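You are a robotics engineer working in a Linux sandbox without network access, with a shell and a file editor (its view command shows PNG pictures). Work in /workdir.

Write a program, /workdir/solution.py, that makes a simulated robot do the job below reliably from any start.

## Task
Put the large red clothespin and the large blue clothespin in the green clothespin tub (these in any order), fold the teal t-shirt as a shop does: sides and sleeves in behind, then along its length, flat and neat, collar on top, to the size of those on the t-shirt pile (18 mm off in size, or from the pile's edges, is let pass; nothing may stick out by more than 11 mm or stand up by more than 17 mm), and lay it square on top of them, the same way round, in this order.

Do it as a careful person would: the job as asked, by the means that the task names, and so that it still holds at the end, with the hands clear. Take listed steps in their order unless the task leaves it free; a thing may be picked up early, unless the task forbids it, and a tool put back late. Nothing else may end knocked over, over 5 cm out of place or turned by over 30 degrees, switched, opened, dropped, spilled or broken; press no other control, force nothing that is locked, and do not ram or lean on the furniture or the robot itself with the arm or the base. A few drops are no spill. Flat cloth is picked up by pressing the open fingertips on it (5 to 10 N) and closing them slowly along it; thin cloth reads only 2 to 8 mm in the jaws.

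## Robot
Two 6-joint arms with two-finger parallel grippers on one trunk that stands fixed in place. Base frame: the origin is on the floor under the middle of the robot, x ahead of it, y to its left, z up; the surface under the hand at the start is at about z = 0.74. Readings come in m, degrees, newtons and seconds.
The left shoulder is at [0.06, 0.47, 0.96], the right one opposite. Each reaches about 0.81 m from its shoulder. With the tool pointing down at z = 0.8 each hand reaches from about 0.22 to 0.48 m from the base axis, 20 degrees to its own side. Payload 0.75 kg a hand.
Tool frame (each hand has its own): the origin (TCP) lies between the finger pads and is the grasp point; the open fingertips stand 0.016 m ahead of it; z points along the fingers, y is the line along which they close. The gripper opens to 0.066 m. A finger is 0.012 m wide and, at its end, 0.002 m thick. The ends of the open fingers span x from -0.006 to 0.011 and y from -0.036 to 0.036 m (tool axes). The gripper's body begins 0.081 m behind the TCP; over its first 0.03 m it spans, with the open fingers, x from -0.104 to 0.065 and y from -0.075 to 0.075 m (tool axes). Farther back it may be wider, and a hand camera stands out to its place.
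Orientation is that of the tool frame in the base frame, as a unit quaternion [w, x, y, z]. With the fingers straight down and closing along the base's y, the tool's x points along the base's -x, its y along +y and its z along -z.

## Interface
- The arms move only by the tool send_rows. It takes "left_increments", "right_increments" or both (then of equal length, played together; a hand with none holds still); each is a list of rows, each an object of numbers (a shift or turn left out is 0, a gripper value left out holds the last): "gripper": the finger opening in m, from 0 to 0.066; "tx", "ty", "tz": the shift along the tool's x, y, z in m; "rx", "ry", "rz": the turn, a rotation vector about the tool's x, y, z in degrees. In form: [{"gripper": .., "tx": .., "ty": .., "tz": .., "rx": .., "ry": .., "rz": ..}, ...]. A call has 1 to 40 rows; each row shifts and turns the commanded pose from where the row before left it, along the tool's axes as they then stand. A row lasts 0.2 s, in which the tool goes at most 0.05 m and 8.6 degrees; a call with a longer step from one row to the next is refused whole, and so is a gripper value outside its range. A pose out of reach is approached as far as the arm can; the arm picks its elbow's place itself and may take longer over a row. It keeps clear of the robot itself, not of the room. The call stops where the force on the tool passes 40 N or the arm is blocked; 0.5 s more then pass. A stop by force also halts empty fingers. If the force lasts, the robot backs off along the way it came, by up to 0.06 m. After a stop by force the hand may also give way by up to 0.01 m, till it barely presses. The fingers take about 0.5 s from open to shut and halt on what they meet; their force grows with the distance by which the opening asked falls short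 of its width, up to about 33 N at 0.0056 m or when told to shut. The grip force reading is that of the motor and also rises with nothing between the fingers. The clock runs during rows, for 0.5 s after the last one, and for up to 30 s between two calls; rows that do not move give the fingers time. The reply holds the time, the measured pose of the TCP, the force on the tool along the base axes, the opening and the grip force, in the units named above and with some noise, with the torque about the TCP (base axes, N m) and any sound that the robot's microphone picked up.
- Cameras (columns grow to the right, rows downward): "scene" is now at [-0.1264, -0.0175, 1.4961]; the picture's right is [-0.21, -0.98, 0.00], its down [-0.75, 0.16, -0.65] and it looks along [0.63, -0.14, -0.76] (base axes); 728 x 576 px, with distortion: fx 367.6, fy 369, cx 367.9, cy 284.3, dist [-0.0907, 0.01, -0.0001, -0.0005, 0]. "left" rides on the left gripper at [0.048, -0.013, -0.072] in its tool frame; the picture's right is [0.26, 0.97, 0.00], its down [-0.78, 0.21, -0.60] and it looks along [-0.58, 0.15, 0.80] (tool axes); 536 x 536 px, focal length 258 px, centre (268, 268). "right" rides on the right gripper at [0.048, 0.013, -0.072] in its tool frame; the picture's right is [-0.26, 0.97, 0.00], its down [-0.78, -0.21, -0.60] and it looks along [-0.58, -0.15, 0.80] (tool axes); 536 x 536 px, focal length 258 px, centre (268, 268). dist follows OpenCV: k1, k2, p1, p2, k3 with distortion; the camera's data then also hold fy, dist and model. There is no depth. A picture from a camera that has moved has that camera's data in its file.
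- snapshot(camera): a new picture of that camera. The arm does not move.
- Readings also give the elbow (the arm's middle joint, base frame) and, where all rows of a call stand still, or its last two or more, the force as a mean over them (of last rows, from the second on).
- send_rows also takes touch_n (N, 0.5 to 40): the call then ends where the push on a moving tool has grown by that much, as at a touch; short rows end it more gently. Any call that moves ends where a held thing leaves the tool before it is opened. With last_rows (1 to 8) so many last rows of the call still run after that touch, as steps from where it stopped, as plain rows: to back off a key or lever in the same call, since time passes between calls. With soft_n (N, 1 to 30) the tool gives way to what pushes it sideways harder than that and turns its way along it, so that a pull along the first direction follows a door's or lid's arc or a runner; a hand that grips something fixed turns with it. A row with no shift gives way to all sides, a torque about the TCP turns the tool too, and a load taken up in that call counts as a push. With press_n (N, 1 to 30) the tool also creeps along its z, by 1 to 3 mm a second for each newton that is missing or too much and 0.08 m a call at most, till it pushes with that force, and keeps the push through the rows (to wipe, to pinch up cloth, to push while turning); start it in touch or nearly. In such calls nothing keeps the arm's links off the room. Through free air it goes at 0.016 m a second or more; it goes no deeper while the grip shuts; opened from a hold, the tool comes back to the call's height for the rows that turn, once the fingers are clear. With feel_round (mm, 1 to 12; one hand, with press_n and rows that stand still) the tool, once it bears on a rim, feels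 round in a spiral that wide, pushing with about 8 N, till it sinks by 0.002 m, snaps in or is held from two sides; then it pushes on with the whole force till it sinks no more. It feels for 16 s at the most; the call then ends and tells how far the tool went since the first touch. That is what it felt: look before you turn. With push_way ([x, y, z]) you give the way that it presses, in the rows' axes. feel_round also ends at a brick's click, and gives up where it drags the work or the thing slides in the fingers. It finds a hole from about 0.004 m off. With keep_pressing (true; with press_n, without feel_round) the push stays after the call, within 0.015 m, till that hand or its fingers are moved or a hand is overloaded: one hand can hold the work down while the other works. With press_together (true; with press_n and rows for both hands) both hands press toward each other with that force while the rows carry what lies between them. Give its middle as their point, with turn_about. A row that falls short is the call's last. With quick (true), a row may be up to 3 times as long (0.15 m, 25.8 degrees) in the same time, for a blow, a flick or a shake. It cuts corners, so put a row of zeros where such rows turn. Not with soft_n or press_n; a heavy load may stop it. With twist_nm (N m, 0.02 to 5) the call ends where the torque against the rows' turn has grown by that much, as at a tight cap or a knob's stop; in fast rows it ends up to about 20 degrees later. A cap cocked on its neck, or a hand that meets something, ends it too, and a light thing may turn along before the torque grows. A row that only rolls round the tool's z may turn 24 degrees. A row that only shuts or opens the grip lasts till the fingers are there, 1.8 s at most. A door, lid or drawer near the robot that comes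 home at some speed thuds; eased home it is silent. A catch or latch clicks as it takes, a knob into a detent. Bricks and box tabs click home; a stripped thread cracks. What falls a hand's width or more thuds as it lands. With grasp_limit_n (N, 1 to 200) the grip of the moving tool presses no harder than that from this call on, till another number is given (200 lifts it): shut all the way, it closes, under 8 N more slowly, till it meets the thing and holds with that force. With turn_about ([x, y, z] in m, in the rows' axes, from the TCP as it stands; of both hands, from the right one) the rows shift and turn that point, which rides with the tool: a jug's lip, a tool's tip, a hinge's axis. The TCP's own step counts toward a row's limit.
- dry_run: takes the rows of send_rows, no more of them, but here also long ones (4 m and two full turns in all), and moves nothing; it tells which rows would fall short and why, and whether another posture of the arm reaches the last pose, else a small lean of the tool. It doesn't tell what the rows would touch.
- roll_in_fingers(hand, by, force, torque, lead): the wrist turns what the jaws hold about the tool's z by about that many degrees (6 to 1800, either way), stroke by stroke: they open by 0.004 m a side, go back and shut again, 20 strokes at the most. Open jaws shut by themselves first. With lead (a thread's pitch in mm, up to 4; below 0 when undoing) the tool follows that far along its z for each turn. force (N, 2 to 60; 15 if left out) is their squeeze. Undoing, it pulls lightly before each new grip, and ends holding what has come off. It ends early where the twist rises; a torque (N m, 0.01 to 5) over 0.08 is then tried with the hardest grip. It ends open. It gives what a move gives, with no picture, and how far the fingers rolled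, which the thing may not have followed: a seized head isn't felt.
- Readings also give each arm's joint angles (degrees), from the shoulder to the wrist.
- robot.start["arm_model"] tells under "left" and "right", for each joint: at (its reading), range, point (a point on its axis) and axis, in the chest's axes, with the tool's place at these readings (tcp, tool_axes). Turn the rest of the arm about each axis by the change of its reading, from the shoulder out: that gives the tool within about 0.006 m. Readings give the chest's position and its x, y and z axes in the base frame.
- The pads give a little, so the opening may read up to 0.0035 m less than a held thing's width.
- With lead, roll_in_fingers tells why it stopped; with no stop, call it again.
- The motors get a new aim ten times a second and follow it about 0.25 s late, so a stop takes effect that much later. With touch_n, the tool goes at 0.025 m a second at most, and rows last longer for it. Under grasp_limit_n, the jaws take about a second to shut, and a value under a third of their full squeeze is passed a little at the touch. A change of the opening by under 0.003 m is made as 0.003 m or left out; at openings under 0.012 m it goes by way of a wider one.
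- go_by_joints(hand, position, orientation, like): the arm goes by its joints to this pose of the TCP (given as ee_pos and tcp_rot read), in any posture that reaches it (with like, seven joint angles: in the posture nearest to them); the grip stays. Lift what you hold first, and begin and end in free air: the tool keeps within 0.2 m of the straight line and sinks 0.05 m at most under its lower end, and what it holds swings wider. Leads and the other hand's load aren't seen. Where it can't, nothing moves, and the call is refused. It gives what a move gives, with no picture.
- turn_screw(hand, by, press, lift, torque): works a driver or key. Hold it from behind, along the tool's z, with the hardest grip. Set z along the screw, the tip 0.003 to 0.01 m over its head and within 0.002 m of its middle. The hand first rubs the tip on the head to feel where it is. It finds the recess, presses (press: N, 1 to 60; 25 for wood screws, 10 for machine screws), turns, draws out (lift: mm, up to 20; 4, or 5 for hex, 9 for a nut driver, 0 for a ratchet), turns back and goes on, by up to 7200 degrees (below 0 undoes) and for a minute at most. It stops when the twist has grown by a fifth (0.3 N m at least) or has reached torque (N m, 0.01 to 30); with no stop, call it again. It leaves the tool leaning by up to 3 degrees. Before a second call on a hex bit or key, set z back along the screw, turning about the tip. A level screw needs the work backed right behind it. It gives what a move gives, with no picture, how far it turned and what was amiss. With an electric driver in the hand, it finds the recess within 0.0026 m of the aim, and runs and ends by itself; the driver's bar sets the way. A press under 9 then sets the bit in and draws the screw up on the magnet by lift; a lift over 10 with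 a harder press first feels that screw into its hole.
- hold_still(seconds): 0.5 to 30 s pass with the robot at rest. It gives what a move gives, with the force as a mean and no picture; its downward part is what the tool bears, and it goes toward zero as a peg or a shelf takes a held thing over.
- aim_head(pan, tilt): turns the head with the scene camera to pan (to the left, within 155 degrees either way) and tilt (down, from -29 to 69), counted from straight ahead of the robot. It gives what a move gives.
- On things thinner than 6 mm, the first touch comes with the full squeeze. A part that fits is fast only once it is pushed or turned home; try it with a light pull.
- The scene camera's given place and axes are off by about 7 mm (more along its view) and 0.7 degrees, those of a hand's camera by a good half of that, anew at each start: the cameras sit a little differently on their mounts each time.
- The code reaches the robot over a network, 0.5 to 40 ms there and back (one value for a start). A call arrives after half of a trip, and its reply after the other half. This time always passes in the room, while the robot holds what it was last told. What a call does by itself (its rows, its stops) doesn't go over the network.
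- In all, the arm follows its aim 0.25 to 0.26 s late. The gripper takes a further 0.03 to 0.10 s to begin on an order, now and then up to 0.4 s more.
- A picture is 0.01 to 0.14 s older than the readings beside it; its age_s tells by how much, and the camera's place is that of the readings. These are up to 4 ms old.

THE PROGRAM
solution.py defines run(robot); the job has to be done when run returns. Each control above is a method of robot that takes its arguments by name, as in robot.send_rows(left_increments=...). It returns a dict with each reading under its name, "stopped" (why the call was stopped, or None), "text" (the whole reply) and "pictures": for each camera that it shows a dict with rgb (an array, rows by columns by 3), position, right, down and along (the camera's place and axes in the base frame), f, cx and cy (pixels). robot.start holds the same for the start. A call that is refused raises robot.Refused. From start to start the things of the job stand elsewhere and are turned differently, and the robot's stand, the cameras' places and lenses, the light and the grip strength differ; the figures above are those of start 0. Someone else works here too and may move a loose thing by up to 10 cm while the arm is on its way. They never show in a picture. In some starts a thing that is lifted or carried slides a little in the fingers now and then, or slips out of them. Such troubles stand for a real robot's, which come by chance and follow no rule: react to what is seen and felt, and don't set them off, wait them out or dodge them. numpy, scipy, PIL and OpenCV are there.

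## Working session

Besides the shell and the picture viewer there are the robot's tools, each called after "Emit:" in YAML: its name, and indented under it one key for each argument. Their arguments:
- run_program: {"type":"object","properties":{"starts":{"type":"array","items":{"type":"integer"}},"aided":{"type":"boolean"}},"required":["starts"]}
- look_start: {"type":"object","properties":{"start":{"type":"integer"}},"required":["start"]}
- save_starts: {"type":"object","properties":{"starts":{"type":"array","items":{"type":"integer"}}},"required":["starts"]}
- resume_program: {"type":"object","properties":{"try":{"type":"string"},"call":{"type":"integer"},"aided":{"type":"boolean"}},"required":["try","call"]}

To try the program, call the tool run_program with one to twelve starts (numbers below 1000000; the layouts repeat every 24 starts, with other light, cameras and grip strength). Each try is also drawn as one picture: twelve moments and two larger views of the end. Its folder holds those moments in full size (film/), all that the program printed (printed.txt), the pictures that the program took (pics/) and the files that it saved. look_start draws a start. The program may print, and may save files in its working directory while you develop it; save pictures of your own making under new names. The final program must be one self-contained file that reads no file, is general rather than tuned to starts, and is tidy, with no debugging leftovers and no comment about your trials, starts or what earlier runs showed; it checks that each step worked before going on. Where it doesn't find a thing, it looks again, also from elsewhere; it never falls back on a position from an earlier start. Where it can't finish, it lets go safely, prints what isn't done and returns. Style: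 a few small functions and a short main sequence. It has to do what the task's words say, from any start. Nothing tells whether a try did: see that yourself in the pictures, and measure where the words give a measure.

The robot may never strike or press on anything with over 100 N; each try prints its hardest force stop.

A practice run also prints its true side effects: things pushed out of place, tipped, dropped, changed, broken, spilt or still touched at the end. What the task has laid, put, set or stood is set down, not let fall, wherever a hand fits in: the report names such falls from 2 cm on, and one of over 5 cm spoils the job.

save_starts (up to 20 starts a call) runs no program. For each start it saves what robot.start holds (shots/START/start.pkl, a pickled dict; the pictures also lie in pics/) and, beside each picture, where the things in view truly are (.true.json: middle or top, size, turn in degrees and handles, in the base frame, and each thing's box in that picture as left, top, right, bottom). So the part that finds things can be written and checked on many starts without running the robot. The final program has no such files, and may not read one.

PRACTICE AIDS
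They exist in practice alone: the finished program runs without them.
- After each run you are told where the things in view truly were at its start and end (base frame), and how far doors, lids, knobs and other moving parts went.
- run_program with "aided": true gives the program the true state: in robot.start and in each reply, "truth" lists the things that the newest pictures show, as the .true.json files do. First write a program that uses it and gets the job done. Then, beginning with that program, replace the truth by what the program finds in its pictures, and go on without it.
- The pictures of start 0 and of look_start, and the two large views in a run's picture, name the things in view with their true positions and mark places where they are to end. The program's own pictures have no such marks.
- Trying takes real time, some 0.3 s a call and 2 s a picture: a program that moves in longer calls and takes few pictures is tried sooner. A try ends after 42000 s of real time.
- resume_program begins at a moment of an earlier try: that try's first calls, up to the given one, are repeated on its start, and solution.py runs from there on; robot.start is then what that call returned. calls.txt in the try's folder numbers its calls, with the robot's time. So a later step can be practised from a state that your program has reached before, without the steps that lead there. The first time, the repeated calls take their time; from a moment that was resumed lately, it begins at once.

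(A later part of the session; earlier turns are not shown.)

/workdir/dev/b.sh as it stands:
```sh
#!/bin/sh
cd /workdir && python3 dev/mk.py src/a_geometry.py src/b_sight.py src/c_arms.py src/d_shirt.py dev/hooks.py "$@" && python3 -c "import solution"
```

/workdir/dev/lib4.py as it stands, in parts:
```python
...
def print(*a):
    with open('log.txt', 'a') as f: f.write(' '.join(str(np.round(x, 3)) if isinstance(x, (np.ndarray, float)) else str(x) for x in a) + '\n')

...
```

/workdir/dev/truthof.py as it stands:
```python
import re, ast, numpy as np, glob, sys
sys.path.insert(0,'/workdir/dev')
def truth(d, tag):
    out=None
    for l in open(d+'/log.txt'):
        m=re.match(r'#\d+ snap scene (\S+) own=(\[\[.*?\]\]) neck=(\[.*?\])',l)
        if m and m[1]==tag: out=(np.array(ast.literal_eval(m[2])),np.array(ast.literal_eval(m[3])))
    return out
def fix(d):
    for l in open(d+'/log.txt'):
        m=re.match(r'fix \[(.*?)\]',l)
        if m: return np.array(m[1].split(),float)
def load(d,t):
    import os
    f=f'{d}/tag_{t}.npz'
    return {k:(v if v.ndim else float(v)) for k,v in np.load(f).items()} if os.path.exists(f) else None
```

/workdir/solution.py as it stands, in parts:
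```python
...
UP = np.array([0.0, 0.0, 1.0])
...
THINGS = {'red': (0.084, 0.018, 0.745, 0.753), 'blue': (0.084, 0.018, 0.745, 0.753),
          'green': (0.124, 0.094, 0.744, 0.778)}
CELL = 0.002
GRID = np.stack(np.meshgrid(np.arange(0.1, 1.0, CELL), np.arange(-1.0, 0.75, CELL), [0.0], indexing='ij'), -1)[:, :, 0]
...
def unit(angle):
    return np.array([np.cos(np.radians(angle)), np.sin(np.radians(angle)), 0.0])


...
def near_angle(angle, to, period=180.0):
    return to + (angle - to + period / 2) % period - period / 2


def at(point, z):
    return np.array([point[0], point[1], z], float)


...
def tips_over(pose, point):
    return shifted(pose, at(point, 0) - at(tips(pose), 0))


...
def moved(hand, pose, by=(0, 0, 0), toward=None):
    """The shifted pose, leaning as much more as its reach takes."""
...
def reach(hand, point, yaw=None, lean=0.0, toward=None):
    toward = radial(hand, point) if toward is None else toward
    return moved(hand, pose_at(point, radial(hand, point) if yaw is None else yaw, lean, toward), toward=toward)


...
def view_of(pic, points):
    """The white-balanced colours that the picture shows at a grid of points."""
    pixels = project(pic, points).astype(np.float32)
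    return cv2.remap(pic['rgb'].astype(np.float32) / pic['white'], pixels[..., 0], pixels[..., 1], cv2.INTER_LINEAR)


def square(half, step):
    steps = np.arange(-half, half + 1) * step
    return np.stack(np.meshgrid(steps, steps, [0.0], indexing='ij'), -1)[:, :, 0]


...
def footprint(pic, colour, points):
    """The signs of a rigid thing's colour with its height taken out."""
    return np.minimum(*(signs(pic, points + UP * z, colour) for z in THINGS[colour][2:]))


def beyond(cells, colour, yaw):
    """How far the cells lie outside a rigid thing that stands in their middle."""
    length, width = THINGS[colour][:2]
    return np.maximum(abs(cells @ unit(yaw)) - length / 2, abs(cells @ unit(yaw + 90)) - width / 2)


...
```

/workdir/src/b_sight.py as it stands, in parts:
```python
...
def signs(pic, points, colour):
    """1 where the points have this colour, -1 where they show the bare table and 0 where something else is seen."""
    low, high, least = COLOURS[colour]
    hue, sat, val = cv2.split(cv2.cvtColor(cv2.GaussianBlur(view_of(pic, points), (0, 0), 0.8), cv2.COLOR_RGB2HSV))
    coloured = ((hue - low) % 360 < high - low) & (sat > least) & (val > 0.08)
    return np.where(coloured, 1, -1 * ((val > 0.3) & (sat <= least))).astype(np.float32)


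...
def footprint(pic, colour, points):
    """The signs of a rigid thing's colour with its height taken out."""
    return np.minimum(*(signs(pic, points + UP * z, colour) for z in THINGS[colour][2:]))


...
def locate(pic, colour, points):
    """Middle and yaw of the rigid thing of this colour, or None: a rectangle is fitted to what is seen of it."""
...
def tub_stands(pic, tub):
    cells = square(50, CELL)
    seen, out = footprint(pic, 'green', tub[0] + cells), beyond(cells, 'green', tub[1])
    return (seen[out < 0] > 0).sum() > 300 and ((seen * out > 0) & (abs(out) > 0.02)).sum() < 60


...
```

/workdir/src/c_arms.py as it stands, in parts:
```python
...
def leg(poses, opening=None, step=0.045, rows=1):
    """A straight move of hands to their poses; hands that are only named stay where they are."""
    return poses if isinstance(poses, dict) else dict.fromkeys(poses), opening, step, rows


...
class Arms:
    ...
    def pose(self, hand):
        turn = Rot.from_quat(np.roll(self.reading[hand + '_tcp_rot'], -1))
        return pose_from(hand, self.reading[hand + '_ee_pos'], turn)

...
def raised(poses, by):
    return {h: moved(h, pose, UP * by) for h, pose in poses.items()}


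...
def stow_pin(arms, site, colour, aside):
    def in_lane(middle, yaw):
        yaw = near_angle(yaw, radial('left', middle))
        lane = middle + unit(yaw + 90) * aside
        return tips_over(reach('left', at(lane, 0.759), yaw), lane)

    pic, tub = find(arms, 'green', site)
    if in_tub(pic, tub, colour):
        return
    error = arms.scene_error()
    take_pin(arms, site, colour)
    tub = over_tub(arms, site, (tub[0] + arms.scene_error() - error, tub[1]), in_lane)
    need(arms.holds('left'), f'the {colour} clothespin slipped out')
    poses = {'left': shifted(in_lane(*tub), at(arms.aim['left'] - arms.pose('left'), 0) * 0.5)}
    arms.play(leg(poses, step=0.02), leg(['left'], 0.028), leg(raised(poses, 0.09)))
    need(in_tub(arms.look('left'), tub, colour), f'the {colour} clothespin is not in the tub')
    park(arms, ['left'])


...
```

Emit:
run_program:
  starts: [6,11,19,20,21,22,15,3]
  aided: true

```text
start 6: the program ran to its end; ended at 69 s after 47 calls; force stops 0; side effects: none; picture: runs/022_start6/film.png
truly, at the start (base frame, m): large red clothespin middle [0.328, 0.131, 0.748], turned -88.0 degrees; peg tub top [0.586, 0.096, 0.744], turned -123.0 degrees; large blue clothespin middle [0.397, 0.208, 0.748], turned 88.0 degrees; teal t-shirt middle [0.536, -0.2, 0.768], its own corners (two of the hem, then the upper outer ends) [[0.551, -0.24, 0.743], [0.489, -0.244, 0.741], [0.513, -0.059, 0.741], [0.599, -0.261, 0.745]], the middle of its top edge [0.605, -0.229, 0.742], 22% lying open; green clothespin tub middle [0.586, 0.096, 0.76], turned -123.0 degrees
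truly, at the end (base frame, m): large red clothespin middle [0.565, 0.116, 0.752], turned -124.0 degrees; peg tub top [0.58, 0.114, 0.744], turned -124.0 degrees; large blue clothespin middle [0.59, 0.103, 0.752], turned 57.0 degrees; teal t-shirt middle [0.536, -0.2, 0.768], its own corners (two of the hem, then the upper outer ends) [[0.551, -0.24, 0.743], [0.489, -0.244, 0.741], [0.513, -0.059, 0.741], [0.599, -0.261, 0.745]], the middle of its top edge [0.605, -0.229, 0.742], 22% lying open; folded orange t-shirt middle [0.531, -0.591, 0.771], turned -68.0 degrees; folded yellow t-shirt middle [0.539, -0.58, 0.75], turned -70.0 degrees; red shop towel middle [0.673, 0.677, 0.758], its own corners [[0.629, 0.685, 0.741], [0.593, 0.618, 0.755], [0.711, 0.528, 0.742], [0.69, 0.804, 0.741]], 33% lying open

start 11: the program ran to its end; ended at 74 s after 47 calls; force stops 0; side effects: none; picture: runs/022_start11/film.png
truly, at the start (base frame, m): large red clothespin middle [0.256, 0.036, 0.748], turned -63.0 degrees; peg tub top [0.522, 0.044, 0.744], turned -114.0 degrees; large blue clothespin middle [0.375, 0.152, 0.748], turned -128.0 degrees; teal t-shirt middle [0.32, -0.222, 0.768], its own corners (two of the hem, then the upper outer ends) [[0.329, -0.264, 0.743], [0.267, -0.259, 0.741], [0.318, -0.08, 0.741], [0.373, -0.292, 0.745]], the middle of its top edge [0.384, -0.262, 0.742], 22% lying open; green clothespin tub middle [0.522, 0.044, 0.76], turned -114.0 degrees
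truly, at the end (base frame, m): large red clothespin middle [0.486, 0.047, 0.752], turned -119.0 degrees; peg tub top [0.503, 0.036, 0.744], turned -118.0 degrees; large blue clothespin middle [0.513, 0.036, 0.752], turned -115.0 degrees; teal t-shirt middle [0.32, -0.222, 0.768], its own corners (two of the hem, then the upper outer ends) [[0.329, -0.264, 0.743], [0.267, -0.259, 0.741], [0.318, -0.08, 0.741], [0.373, -0.292, 0.745]], the middle of its top edge [0.384, -0.262, 0.742], 22% lying open; folded orange t-shirt middle [0.425, -0.617, 0.771], turned -83.0 degrees; folded yellow t-shirt middle [0.437, -0.607, 0.75], turned -86.0 degrees; red shop towel middle [0.573, 0.627, 0.758], its own corners [[0.529, 0.635, 0.741], [0.493, 0.568, 0.755], [0.611, 0.478, 0.742], [0.59, 0.754, 0.741]], 33% lying open

start 19: the program ran to its end; ended at 67 s after 47 calls; force stops 0; side effects: none; picture: runs/022_start19/film.png
truly, at the start (base frame, m): large red clothespin middle [0.452, 0.007, 0.748], turned 63.0 degrees; peg tub top [0.631, 0.127, 0.744], turned -70.0 degrees; large blue clothespin middle [0.51, 0.204, 0.748], turned -94.0 degrees; teal t-shirt middle [0.446, -0.228, 0.768], its own corners (two of the hem, then the upper outer ends) [[0.441, -0.271, 0.743], [0.384, -0.246, 0.741], [0.491, -0.093, 0.741], [0.474, -0.312, 0.745]], the middle of its top edge [0.494, -0.286, 0.742], 22% lying open; green clothespin tub middle [0.631, 0.127, 0.76], turned -70.0 degrees
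truly, at the end (base frame, m): large red clothespin middle [0.627, 0.12, 0.752], turned 103.0 degrees; peg tub top [0.629, 0.124, 0.744], turned -75.0 degrees; large blue clothespin middle [0.654, 0.118, 0.752], turned -83.0 degrees; teal t-shirt middle [0.446, -0.228, 0.768], its own corners (two of the hem, then the upper outer ends) [[0.441, -0.271, 0.743], [0.384, -0.246, 0.741], [0.491, -0.093, 0.741], [0.474, -0.312, 0.745]], the middle of its top edge [0.494, -0.286, 0.742], 22% lying open; folded orange t-shirt middle [0.498, -0.674, 0.771], turned -82.0 degrees; folded yellow t-shirt middle [0.51, -0.663, 0.75], turned -84.0 degrees; red shop towel middle [0.673, 0.626, 0.758], its own corners [[0.629, 0.635, 0.741], [0.593, 0.568, 0.755], [0.711, 0.477, 0.742], [0.691, 0.753, 0.741]], 33% lying open

start 20: the program ran to its end; ended at 151 s after 96 calls; force stops 0; side effects: none; picture: runs/022_start20/film.png
truly, at the start (base frame, m): large red clothespin middle [0.285, 0.12, 0.748], turned -59.0 degrees; peg tub top [0.571, 0.119, 0.744], turned -115.0 degrees; large blue clothespin middle [0.381, 0.124, 0.748], turned -80.0 degrees; teal t-shirt middle [0.467, -0.245, 0.768], its own corners (two of the hem, then the upper outer ends) [[0.464, -0.289, 0.743], [0.406, -0.266, 0.741], [0.504, -0.108, 0.741], [0.499, -0.327, 0.745]], the middle of its top edge [0.517, -0.301, 0.742], 22% lying open; green clothespin tub middle [0.571, 0.119, 0.76], turned -115.0 degrees
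truly, at the end (base frame, m): large red clothespin middle [0.327, 0.418, 0.748], turned -12.0 degrees; peg tub top [0.571, 0.119, 0.744], turned -115.0 degrees; large blue clothespin middle [0.381, 0.124, 0.748], turned -80.0 degrees; teal t-shirt middle [0.467, -0.245, 0.768], its own corners (two of the hem, then the upper outer ends) [[0.464, -0.289, 0.743], [0.406, -0.266, 0.741], [0.504, -0.108, 0.741], [0.499, -0.327, 0.745]], the middle of its top edge [0.517, -0.301, 0.742], 22% lying open; folded orange t-shirt middle [0.439, -0.568, 0.771], turned -118.0 degrees; folded yellow t-shirt middle [0.449, -0.564, 0.75], turned -121.0 degrees; red shop towel middle [0.623, 0.676, 0.758], its own corners [[0.579, 0.685, 0.741], [0.543, 0.618, 0.755], [0.661, 0.527, 0.742], [0.641, 0.803, 0.741]], 33% lying open
Not done: put the clothespins in the tub; fold the t-shirt onto the pile; put the pile back; put the tub back (the tub is not where it was seen)

start 21: the program ran to its end; ended at 74 s after 47 calls; force stops 0; side effects: none; picture: runs/022_start21/film.png
truly, at the start (base frame, m): large red clothespin middle [0.396, 0.128, 0.748], turned 42.0 degrees; peg tub top [0.639, 0.137, 0.744], turned -83.0 degrees; large blue clothespin middle [0.454, 0.251, 0.748], turned -148.0 degrees; teal t-shirt middle [0.517, -0.209, 0.768], its own corners (two of the hem, then the upper outer ends) [[0.53, -0.25, 0.743], [0.468, -0.25, 0.741], [0.503, -0.067, 0.741], [0.577, -0.274, 0.745]], the middle of its top edge [0.585, -0.242, 0.742], 22% lying open
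truly, at the end (base frame, m): large red clothespin middle [0.586, 0.129, 0.752], turned 100.0 degrees; peg tub top [0.604, 0.135, 0.744], turned -82.0 degrees; large blue clothespin middle [0.618, 0.127, 0.752], turned 96.0 degrees; teal t-shirt middle [0.517, -0.209, 0.768], its own corners (two of the hem, then the upper outer ends) [[0.53, -0.25, 0.743], [0.468, -0.25, 0.741], [0.503, -0.067, 0.741], [0.577, -0.274, 0.745]], the middle of its top edge [0.585, -0.242, 0.742], 22% lying open; folded orange t-shirt middle [0.624, -0.509, 0.771], turned -94.0 degrees; folded yellow t-shirt middle [0.633, -0.509, 0.75], turned -97.0 degrees

start 22: the program ran to its end; ended at 136 s after 87 calls; force stops 0; side effects: none; picture: runs/022_start22/film.png
truly, at the start (base frame, m): large red clothespin middle [0.352, 0.091, 0.748], turned 68.0 degrees; peg tub top [0.577, 0.123, 0.744], turned -116.0 degrees; large blue clothespin middle [0.413, 0.048, 0.748], turned -93.0 degrees; teal t-shirt middle [0.437, -0.235, 0.768], its own corners (two of the hem, then the upper outer ends) [[0.447, -0.277, 0.743], [0.385, -0.273, 0.741], [0.432, -0.093, 0.741], [0.492, -0.304, 0.745]], the middle of its top edge [0.502, -0.273, 0.742], 22% lying open; green clothespin tub middle [0.577, 0.123, 0.76], turned -116.0 degrees
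truly, at the end (base frame, m): large red clothespin middle [0.547, 0.142, 0.752], turned 72.0 degrees; peg tub top [0.557, 0.134, 0.744], turned -115.0 degrees; large blue clothespin middle [0.564, 0.128, 0.752], turned -114.0 degrees; teal t-shirt middle [0.437, -0.235, 0.768], its own corners (two of the hem, then the upper outer ends) [[0.447, -0.277, 0.743], [0.385, -0.273, 0.741], [0.432, -0.093, 0.741], [0.492, -0.304, 0.745]], the middle of its top edge [0.502, -0.273, 0.742], 22% lying open; folded orange t-shirt middle [0.437, -0.642, 0.771], turned -90.0 degrees; folded yellow t-shirt middle [0.446, -0.639, 0.75], turned -93.0 degrees; red shop towel middle [0.673, 0.627, 0.758], its own corners [[0.629, 0.635, 0.741], [0.593, 0.568, 0.755], [0.711, 0.478, 0.742], [0.69, 0.754, 0.741]], 33% lying open

start 15: the program ran to its end; ended at 169 s after 96 calls; force stops 0; side effects: none; picture: runs/022_start15/film.png
truly, at the start (base frame, m): large red clothespin middle [0.319, 0.225, 0.748], turned 55.0 degrees; peg tub top [0.564, 0.336, 0.744], turned -108.0 degrees; large blue clothespin middle [0.446, 0.231, 0.748], turned -133.0 degrees; teal t-shirt middle [0.472, 0.031, 0.768], its own corners (two of the hem, then the upper outer ends) [[0.46, -0.011, 0.743], [0.408, 0.024, 0.741], [0.54, 0.156, 0.741], [0.485, -0.057, 0.745]], the middle of its top edge [0.509, -0.035, 0.742], 22% lying open; green clothespin tub middle [0.564, 0.336, 0.76], turned -108.0 degrees
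truly, at the end (base frame, m): large red clothespin middle [0.325, 0.586, 0.748], turned -157.0 degrees; peg tub top [0.564, 0.336, 0.744], turned -108.0 degrees; large blue clothespin middle [0.446, 0.231, 0.748], turned -133.0 degrees; teal t-shirt middle [0.472, 0.031, 0.768], its own corners (two of the hem, then the upper outer ends) [[0.46, -0.011, 0.743], [0.408, 0.024, 0.741], [0.54, 0.156, 0.741], [0.485, -0.057, 0.745]], the middle of its top edge [0.509, -0.035, 0.742], 22% lying open; folded orange t-shirt middle [0.399, -0.475, 0.771], turned -74.0 degrees; folded yellow t-shirt middle [0.409, -0.462, 0.75], turned -77.0 degrees; green clothespin tub middle [0.564, 0.336, 0.76], turned -108.0 degrees
Not done: put the clothespins in the tub; fold the t-shirt onto the pile; put the pile back; put the tub back (the tub is not where it was seen)

start 3: the program ran to its end; ended at 109 s after 72 calls; force stops 0; side effects: none; picture: runs/022_start3/film.png
truly, at the start (base frame, m): large red clothespin middle [0.242, 0.277, 0.748], turned 79.0 degrees; peg tub top [0.46, 0.087, 0.744], turned -106.0 degrees; large blue clothespin middle [0.314, 0.074, 0.748], turned -57.0 degrees; teal t-shirt middle [0.303, -0.173, 0.768], its own corners (two of the hem, then the upper outer ends) [[0.307, -0.215, 0.743], [0.246, -0.203, 0.741], [0.317, -0.031, 0.741], [0.348, -0.248, 0.745]], the middle of its top edge [0.362, -0.219, 0.742], 22% lying open; green clothespin tub middle [0.46, 0.087, 0.76], turned -106.0 degrees
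truly, at the end (base frame, m): large red clothespin middle [0.652, 0.43, 0.752], turned 77.0 degrees; peg tub top [0.655, 0.429, 0.744], turned -103.0 degrees; large blue clothespin middle [0.676, 0.418, 0.752], turned -104.0 degrees; teal t-shirt middle [0.303, -0.173, 0.768], its own corners (two of the hem, then the upper outer ends) [[0.307, -0.215, 0.743], [0.246, -0.203, 0.741], [0.317, -0.031, 0.741], [0.348, -0.248, 0.745]], the middle of its top edge [0.362, -0.219, 0.742], 22% lying open; folded orange t-shirt middle [0.424, -0.512, 0.771], turned -78.0 degrees; folded yellow t-shirt middle [0.435, -0.499, 0.75], turned -80.0 degrees; red shop towel middle [0.523, 0.676, 0.758], its own corners [[0.479, 0.685, 0.741], [0.443, 0.618, 0.755], [0.561, 0.527, 0.742], [0.541, 0.803, 0.741]], 33% lying open; green clothespin tub middle [0.655, 0.429, 0.76], turned -103.0 degrees
Not done: fold the t-shirt onto the pile; put the pile back; put the tub back (nothing green is seen)
```

```bash
cd /workdir; for s in 20 22 15 3 21; do echo == $s; grep -E '^(<<|MISS|>> (stow|carry))' runs/022_start$s/log.txt | cut -c1-120 | head -24 | tr '\n' ';'; echo; done; cat > /tmp/v10.py <<'EOF'
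import sys,glob; sys.path[:0]=['/workdir','/workdir/dev']
from solution import *
from truthof import load
ims=[]
for s,t,tub in [(20,'overtubL0',([0.571,0.119,0],65)),(22,'overtubL0',([0.577,0.123,0],64)),(15,'overtubL0',([0.564,0.336,0],72)),(3,'find6',([0.655,0.429,0],77)),(3,'find0',([0.46,0.087,0],77))]:
    p=load(f'/workdir/runs/022_start{s}',t); cells=square(70,CELL); c=np.array(tub[0])
    f=footprint(p,'green',c+cells); out=beyond(cells,'green',tub[1])
    im=np.dstack([(f+1)*120]*3).astype(np.uint8); im[abs(out)<0.001]=(0,0,255)
    v=(view_of(p,c+cells+UP*0.76)*220).clip(0,255).astype(np.uint8)[...,::-1]
    ims.append(np.vstack([cv2.resize(x[::-1,::-1],(282,282),interpolation=0) for x in (im,v)]+[cv2.resize(p['rgb'][...,::-1],(282,282))]))
cv2.imwrite('/tmp/m.png',np.hstack(ims))
EOF
python3 /tmp/v10.py
```

```text
== 20
<< table_edges [0.216, 0.504];>> stow_pin [{'left': 0.504, 'near': 0.285, 'y': 0.0}, 'red', -0.016];<< locate [[0.574, 0.102, 0.0], 66];<< in_tub False;<< locate [[0.282, 0.102, 0.0], -58];<< locate [[0.284, 0.12, 0.0], -58];<< locate [[0.286, 0.12, 0.0], -58];<< tub_stands False;<< locate [[0.578, 0.12, 0.0], 66];<< tub_stands False;<< locate [[0.578, 0.12, 0.0], 66];<< tub_stands False;<< locate [[0.578, 0.12, 0.0], 66];MISS stow_pin the tub is not where it was seen;>> stow_pin [{'left': 0.504, 'near': 0.285, 'y': 0.0}, 'red', -0.016];<< locate [[0.578, 0.12, 0.0], 66];<< in_tub False;<< locate [[0.328, 0.418, 0.0], -16];<< locate [[0.328, 0.418, 0.0], -18];<< locate [[0.33, 0.418, 0.0], -16];<< tub_stands False;<< locate [[0.578, 0.12, 0.0], 66];<< tub_stands False;<< locate [[0.578, 0.12, 0.0], 66];
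== 22
<< table_edges [0.258, 0.482];>> stow_pin [{'left': 0.482, 'near': 0.286, 'y': 0.0}, 'red', -0.016];<< locate [[0.586, 0.134, 0.0], 64];<< in_tub False;<< locate [[0.358, 0.1, 0.0], 66];<< locate [[0.354, 0.102, 0.0], 66];<< locate [[0.354, 0.1, 0.0], 66];<< tub_stands False;<< locate [[0.582, 0.134, 0.0], 64];<< tub_stands False;<< locate [[0.582, 0.134, 0.0], 64];<< tub_stands False;<< locate [[0.582, 0.134, 0.0], 64];MISS stow_pin the tub is not where it was seen;>> stow_pin [{'left': 0.482, 'near': 0.286, 'y': 0.0}, 'red', -0.016];<< locate [[0.582, 0.134, 0.0], 64];<< in_tub False;<< locate [[0.326, 0.41, 0.0], -8];<< locate [[0.318, 0.406, 0.0], -10];<< locate [[0.318, 0.404, 0.0], -10];<< tub_stands False;<< locate [[0.576, 0.13, 0.0], 64];<< tub_stands False;<< locate [[0.576, 0.13, 0.0], 64];
== 15
<< table_edges [0.22, 0.672];>> stow_pin [{'left': 0.672, 'near': 0.285, 'y': 0.0}, 'red', -0.016];<< locate [[0.568, 0.34, 0.0], 76];<< in_tub False;<< locate [[0.318, 0.222, 0.0], 56];<< locate [[0.314, 0.226, 0.0], 58];<< locate [[0.318, 0.228, 0.0], 60];<< tub_stands False;<< locate [[0.568, 0.344, 0.0], 76];<< tub_stands False;<< locate [[0.568, 0.344, 0.0], 76];<< tub_stands False;<< locate [[0.568, 0.344, 0.0], 76];MISS stow_pin the tub is not where it was seen;>> stow_pin [{'left': 0.672, 'near': 0.285, 'y': 0.0}, 'red', -0.016];<< locate [[0.568, 0.346, 0.0], 76];<< in_tub False;<< locate [[0.318, 0.59, 0.0], 24];<< locate [[0.322, 0.576, 0.0], 26];<< locate [[0.322, 0.582, 0.0], 26];<< tub_stands False;<< locate [[0.57, 0.34, 0.0], 76];<< tub_stands False;<< locate [[0.57, 0.34, 0.0], 76];
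== 3
<< table_edges [0.21, 0.522];>> stow_pin [{'left': 0.522, 'near': 0.285, 'y': 0.0}, 'red', -0.016];<< locate [[0.45, 0.088, 0.0], 76];<< in_tub False;<< locate [[0.232, 0.276, 0.0], 80];<< locate [[0.246, 0.276, 0.0], 76];<< locate [[0.244, 0.276, 0.0], 76];<< tub_stands True;<< in_tub True;>> stow_pin [{'left': 0.522, 'near': 0.285, 'y': 0.0}, 'blue', 0.016];<< locate [[0.46, 0.09, 0.0], 76];<< in_tub False;<< locate [[0.316, 0.074, 0.0], -58];<< locate [[0.318, 0.078, 0.0], -60];<< locate [[0.318, 0.074, 0.0], -60];<< tub_stands False;<< locate [[0.46, 0.09, 0.0], 74];<< tub_stands True;<< in_tub True;<< locate [[0.464, 0.088, 0.0], 76];>> carry_tub [{'left': 0.522, 'near': 0.285, 'y': 0.0}, [0.658, 0.43, 0.0]];<< locate [[0.464, 0.088, 0.0], 76];<< tub_stands True;<< locate None;
== 21
<< table_edges [0.298, 0.532];>> stow_pin [{'left': 0.532, 'near': 0.326, 'y': 0.0}, 'red', -0.016];<< locate [[0.638, 0.142, 0.0], -82];<< in_tub False;<< locate [[0.394, 0.132, 0.0], 44];<< locate [[0.392, 0.124, 0.0], 46];<< locate [[0.39, 0.124, 0.0], 46];<< tub_stands True;<< in_tub True;>> stow_pin [{'left': 0.532, 'near': 0.326, 'y': 0.0}, 'blue', 0.016];<< locate [[0.614, 0.134, 0.0], -80];<< in_tub False;<< locate [[0.45, 0.25, 0.0], 32];<< locate [[0.454, 0.248, 0.0], 34];<< locate [[0.454, 0.252, 0.0], 34];<< tub_stands True;<< in_tub True;<< locate [[0.602, 0.136, 0.0], -78];>> carry_tub [{'left': 0.532, 'near': 0.326, 'y': 0.0}, [0.658, 0.43, 0.0]];<< locate [[0.602, 0.136, 0.0], -78];<< tub_stands True;<< locate [[0.656, 0.428, 0.0], -80];>> carry_tub [{'left': 0.532, 'near': 0.326, 'y': 0.0}, [0.602, 0.136, 0.0]];<< locate [[0.656, 0.428, 0.0], -80];
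```

View /tmp/m.png

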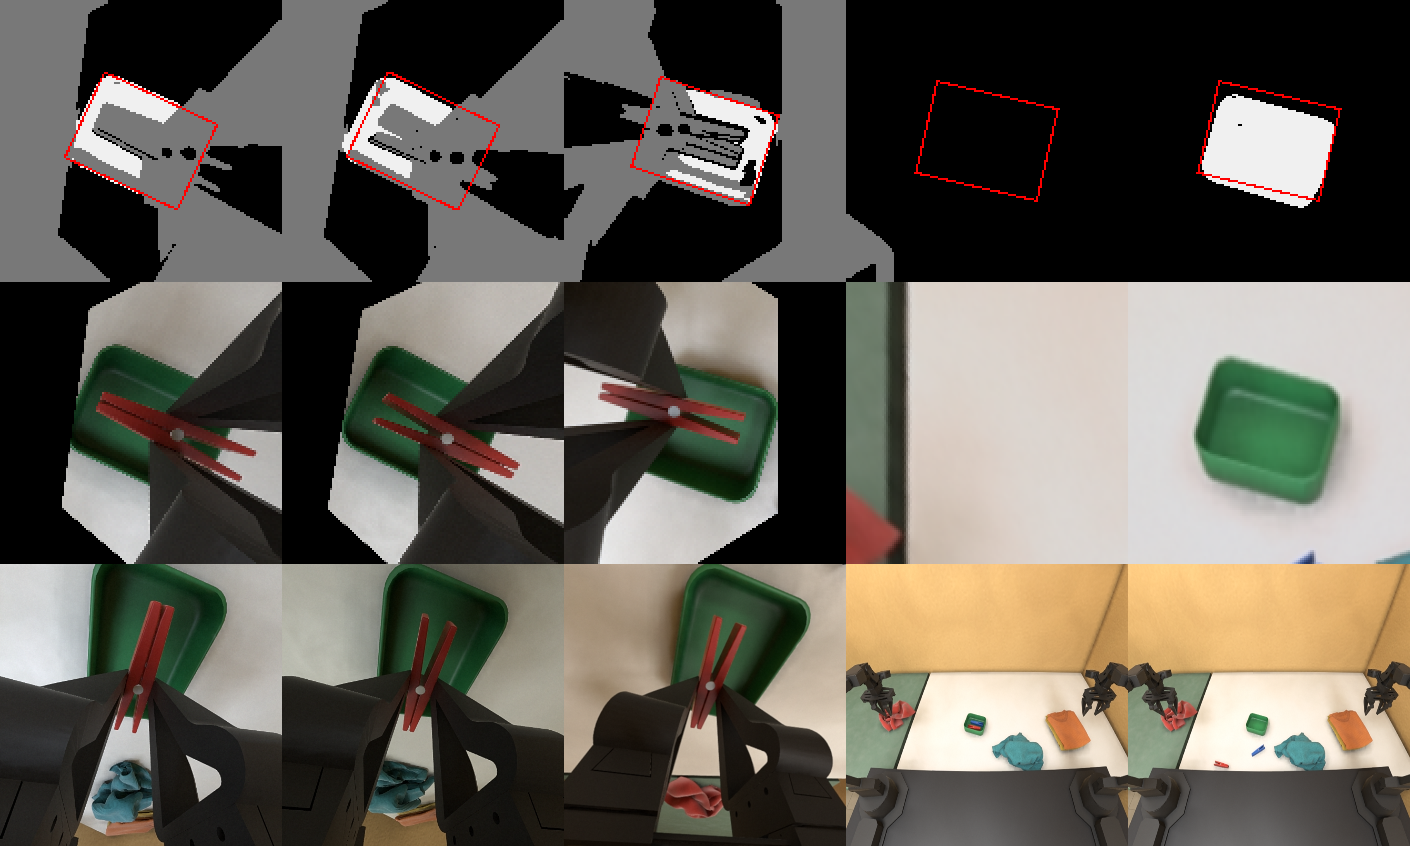

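```bash
cd /workdir; grep -v '!!' runs/022_start3/log.txt | cut -c1-130 | sed -n '/carry_tub/,$p' | head -30; cat > /tmp/v10.py <<'EOF'
import sys,glob; sys.path[:0]=['/workdir','/workdir/dev']
from solution import *
from truthof import load
ims=[]
for s,t,tub in [(3,'find7',([0.655,0.429,0],77)),(3,'findL0',([0.655,0.429,0],77)),(21,'find6',([0.655,0.429,0],97)),(19,'find6',([0.655,0.429,0],107))]:
    p=load(f'/workdir/runs/022_start{s}',t); cells=square(70,CELL); c=np.array(tub[0])
    f=footprint(p,'green',c+cells); out=beyond(cells,'green',tub[1])
    im=np.dstack([(f+1)*120]*3).astype(np.uint8); im[abs(out)<0.001]=(0,0,255)
    v=(view_of(p,c+cells+UP*0.76)*220).clip(0,255).astype(np.uint8)[...,::-1]
    ims.append(np.vstack([cv2.resize(x[::-1,::-1],(282,282),interpolation=0) for x in (im,v)]))
cv2.imwrite('/tmp/m.png',np.hstack(ims))
EOF
python3 /tmp/v10.py
```

```text
>> carry_tub [{'left': 0.522, 'near': 0.285, 'y': 0.0}, [0.658, 0.43, 0.0]]
#37 snap scene find6 own=[[0.307, -0.215, 0.743], [0.246, -0.203, 0.741], [0.317, -0.031, 0.741], [0.348, -0.248, 0.745]] neck=[0.
<< locate [[0.464, 0.088, 0.0], 76]
#38 t=54.9 r=75 l [0.415 0.105 0.84 ] [-103   -1    1] err=[-4  6 -6] F=[-7.8, 8.0, 0.0] w=0.0339
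#39 snap left overtubL3 
<< tub_stands True
#40 t=57.3 r=78 l [0.418 0.101 0.776] [-103   -1    1] err=[ -3   5 -16] F=[5.0, -4.8, -3.3] w=0.0022
#41 t=60.8 r=83 l [0.607 0.439 0.776] [-104   -1    0] err=[-6 -2 -1] F=[-12.7, 0.2, 9.0] w=0.0021
#42 t=61.7 r=84 l [0.606 0.439 0.771] [-104   -1    0] err=[-7 -2 -9] F=[-11.2, -0.3, 1.9] w=0.0351
#43 t=65.7 r=87 l [0.329 0.499 0.995] [-1 -1  0] err=[-1 -1 -5] F=[4.9, -0.2, 1.2] w=0.0351
#44 snap scene find7 own=[[0.307, -0.215, 0.743], [0.246, -0.203, 0.741], [0.317, -0.031, 0.741], [0.348, -0.248, 0.745]] neck=[0.
<< locate None
#45 t=68.4 r=90 l [0.418 0.224 1.041] [ 0 -1  0] err=[-3  4 -9] F=[-8.4, 6.1, -4.5] w=0.0351
#46 snap left findL0 
#47 t=71.0 r=92 l [0.33  0.498 0.996] [ 0 -1  0] err=[ 0 -2 -4] F=[7.7, -0.2, 1.7] w=0.0351
<< locate None
#48 t=73.7 r=95 r [ 0.417 -0.222  1.05 ] [0 0 0] err=[-3 -2  0] F=[-8.6, -5.2, -3.3] w=0.0659
#49 snap right findR0 
#50 t=76.3 r=97 r [ 0.33  -0.499  0.997] [0 0 1] err=[ 0  1 -3] F=[5.7, -0.7, 1.5] w=0.0659
<< locate None
MISS carry_tub nothing green is seen
>> put_down []
#51 t=78.0 r=99 l [0.328 0.498 0.995] [ 0 -1  0] err=[-2 -2 -8] F=[1.5, -1.1, -1.4] w=0.0351
#51 t=78.0 r=99 r [ 0.328 -0.498  0.997] [ 0 -1  1] err=[-2  2 -6] F=[2.0, 0.5, -2.4] w=0.035
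#52 t=79.3 r=100 l [0.329 0.499 1.001] [ 0 -1  0] err=[-1 -1  1] F=[0.6, 0.0, 2.4] w=0.0351
#52 t=79.3 r=100 r [ 0.33  -0.499  1.003] [0 0 1] err=[0 1 3] F=[-0.6, 1.1, 3.3] w=0.035
>> carry_tub [{'left': 0.522, 'near': 0.285, 'y': 0.0}, [0.658, 0.43, 0.0]]
#53 snap scene find8 own=[[0.307, -0.215, 0.743], [0.246, -0.203, 0.741], [0.317, -0.031, 0.741], [0.348, -0.248, 0.745]] neck=[0.
<< locate None
#54 t=82.1 r=103 l [0.418 0.223 1.043] [ 0 -1  0] err=[-2  3 -7] F=[-7.9, 6.0, -3.7] w=0.0351
```

View /tmp/m.png

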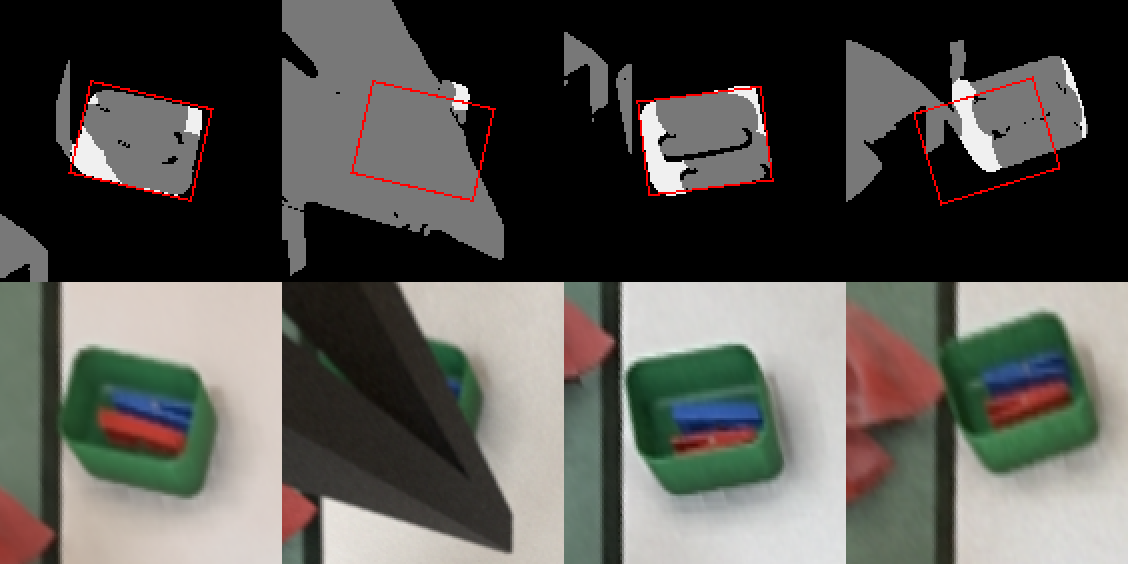

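```bash
cd /workdir; python3 - <<'EOF'
s=open('src/b_sight.py').read()
s=s.replace('''    """The signs of a rigid thing's colour with its height taken out."""
    return np.minimum(*(signs(pic, points + UP * z, colour) for z in THINGS[colour][2:]))
''','''    """The signs of a rigid thing's colour, with its gaps filled and its height taken out."""
    _, width, *heights = THINGS[colour]
    brush = cv2.getStructuringElement(cv2.MORPH_ELLIPSE, (2 * int(width / 4 / CELL) + 1,) * 2)
    layers = [signs(pic, points + UP * z, colour) for z in heights]
    return np.minimum(*(np.where(cv2.morphologyEx(layer.clip(0), cv2.MORPH_CLOSE, brush), 1, layer) for layer in layers))
''')
s=s.replace("(abs(out) > 0.02)).sum() < 60","(abs(out) > 0.02)).sum() < 150")
open('src/b_sight.py','w').write(s)
s=open('src/c_arms.py').read()
s=s.replace('''        lane = middle + unit(yaw + 90) * aside
        return tips_over(reach('left', at(lane, 0.759), yaw), lane)
''','''        pose = reach('left', at(middle + unit(yaw + 90) * aside, 0.759), yaw)
        return moved('left', pose, at(pose[4:], 0) * 0.0002)
''')
s=s.replace("leg(['left'], 0.028), leg(raised(poses, 0.09)))","leg(['left'], 0.025), leg(raised(poses, 0.09)))")
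open('src/c_arms.py','w').write(s)
s=open('src/d_shirt.py').read()
s=s.replace("'red', -0.016","'red', -0.014").replace("'blue', 0.016","'blue', 0.014")
open('src/d_shirt.py','w').write(s)
EOF
dev/b.sh; cat > /tmp/v10.py <<'EOF'
import sys,glob,os,time; sys.path[:0]=['/workdir','/workdir/dev']
from solution import *
from truthof import load
import json
for d in sorted(glob.glob('/workdir/runs/02[12]_start*')):
    s=d.split('start')[-1]; T={t['name']:t for t in json.load(open(f'/workdir/shots/{s}/pics/000_scene.true.json'))['things']}
    out=[]
    for k in (0,2,5,6,7):
        p=load(d,f'find{k}')
        if p is None: continue
        t0=time.time(); r=locate(p,'green',GRID[:,GRID[0,:,1]<0.55]); out.append(None if r is None else (*np.round(r[0][:2],3).tolist(),r[1]))
    p=load(d,'find0'); pins=[]
    for c in ('red','blue'):
        r=locate(p,c,GRID[:,GRID[0,:,1]<0.46]); t=T[f'large {c} clothespin']; pins.append((np.round((r[0]-t['centre'])[:2]*1000).astype(int).tolist(),round(near_angle(r[1]-t['yaw'],0))))
    p=load(d,'overtubL0'); t=T['peg tub']
    st=p and [bool(tub_stands(p,(at(t['top'],0)+sh,t['yaw']))) for sh in (0*UP,unit(0)*0.04,unit(90)*0.04,unit(180)*0.04,unit(270)*0.04)]
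    print(d[-11:],out,pins,st,round(time.time()-t0,1))
EOF
python3 /tmp/v10.py
```

```text
021_start11 [(0.522, 0.054, 66), (0.516, 0.066, 66), (0.514, 0.062, 66), (0.514, 0.062, 66), (0.66, 0.368, 68)] [([-2, 8], -1), ([-1, 8], -2)] None 2.0
021_start12 [(0.594, 0.158, -72), (0.602, 0.164, -72), (0.606, 0.166, -70), (0.652, 0.428, -72), (0.652, 0.428, -72)] [([-8, -11], 1), ([-11, -15], 0)] None 2.0
021_start13 [(0.532, 0.28, -82), (0.546, 0.286, -82), (0.542, 0.282, -82), (0.544, 0.282, -82), (0.66, 0.438, -82)] [([-16, 2], -1), ([-13, 2], -1)] None 2.0
021_start14 [(0.582, 0.272, -52), (0.598, 0.272, -52), (0.596, 0.274, -52), (0.596, 0.274, -52), (0.666, 0.434, -52)] [([-13, 4], -1), ([-13, 1], -2)] None 2.0
021_start18 [(0.444, 0.0, 72), (0.452, 0.0, 72), (0.45, 0.002, 72), (0.45, 0.002, 72), (0.716, 0.278, 72)] [([-16, -1], 1), ([-17, -5], 3)] None 2.1
021_start19 [(0.634, 0.126, -70), (0.634, 0.122, -70), (0.634, 0.122, -68), (0.634, 0.122, -68), (0.634, 0.122, -70)] [([-2, -1], 1), ([0, 0], 0)] None 2.2
/021_start2 [(0.606, 0.15, -78), (0.61, 0.158, -82), (0.612, 0.158, -76), (0.612, 0.158, -76), (0.678, 0.368, -76)] [([-1, -6], 0), ([-5, -10], 2)] None 2.1
021_start20 [(0.574, 0.102, 66), (0.578, 0.12, 66), (0.576, 0.118, 64), (0.576, 0.118, 64), (0.576, 0.12, 66)] [([-3, -18], -1), ([-3, -18], 0)] None 2.2
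021_start21 [(0.638, 0.142, -82), (0.632, 0.136, -82), (0.634, 0.136, -82), (0.634, 0.136, -82), (0.634, 0.136, -82)] [([-4, 4], 0), ([-2, 7], 2)] None 2.1
/021_start6 [(0.578, 0.09, 58), (0.576, 0.09, 58), (0.582, 0.094, 58), (0.582, 0.094, 56), (0.582, 0.094, 58)] [([-4, -7], -2), ([-7, -10], 2)] None 2.1
/021_start8 [(0.528, 0.198, -76), (0.532, 0.194, -76), (0.534, 0.194, -76), (0.534, 0.194, -76), (0.664, 0.392, -76)] [([-10, 1], 2), ([-13, 4], 1)] None 2.1
/021_start9 [(0.452, 0.04, -36), (0.448, 0.036, -36), (0.45, 0.036, -38), (0.662, 0.386, -40), (0.662, 0.386, -40)] [([4, 2], 4), ([3, -1], 0)] None 2.1
022_start11 [(0.522, 0.054, 66), (0.516, 0.068, 66), (0.512, 0.062, 66), (0.67, 0.41, 64), (0.67, 0.408, 64)] [([-2, 8], -1), ([-1, 10], 0)] [True, False, True, False, False] 2.2
022_start15 [(0.568, 0.34, 76), (0.568, 0.344, 76), (0.568, 0.346, 76), (0.568, 0.344, 76), (0.57, 0.34, 76)] [([-1, -3], 1), ([0, -3], 1)] [True, False, False, False, True] 2.2
022_start19 [(0.634, 0.126, -72), (0.626, 0.122, -70), (0.626, 0.124, -70), (0.682, 0.396, -74), (0.682, 0.396, -74)] [([-2, -1], 1), ([0, 0], 0)] [True, False, True, False, False] 2.2
022_start20 [(0.574, 0.102, 66), (0.578, 0.12, 66), (0.578, 0.12, 66), (0.578, 0.12, 66), (0.578, 0.12, 66)] [([-3, -18], -1), ([-3, -18], 0)] [True, False, True, False, False] 2.2
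022_start21 [(0.638, 0.142, -82), (0.612, 0.134, -80), (0.6, 0.136, -78), (0.656, 0.428, -80), (0.656, 0.428, -80)] [([-4, 4], 0), ([-2, 7], 2)] [True, False, True, False, False] 2.2
022_start22 [(0.586, 0.134, 64), (0.582, 0.134, 64), (0.582, 0.134, 64), (0.582, 0.134, 64), (0.576, 0.13, 64)] [([6, 9], -2), ([7, 10], 3)] [True, False, True, False, False] 2.1
/022_start3 [(0.45, 0.088, 76), (0.46, 0.09, 76), (0.462, 0.088, 76), (0.462, 0.088, 76), (0.656, 0.432, 76)] [([-10, -1], 1), ([-10, 0], -1)] [True, False, False, False, False] 2.2
/022_start6 [(0.578, 0.09, 58), (0.568, 0.096, 58), (0.57, 0.098, 58), (0.65, 0.41, 58), (0.648, 0.408, 58)] [([-4, -7], -2), ([-7, -10], 2)] [True, False, False, False, False] 2.2
```

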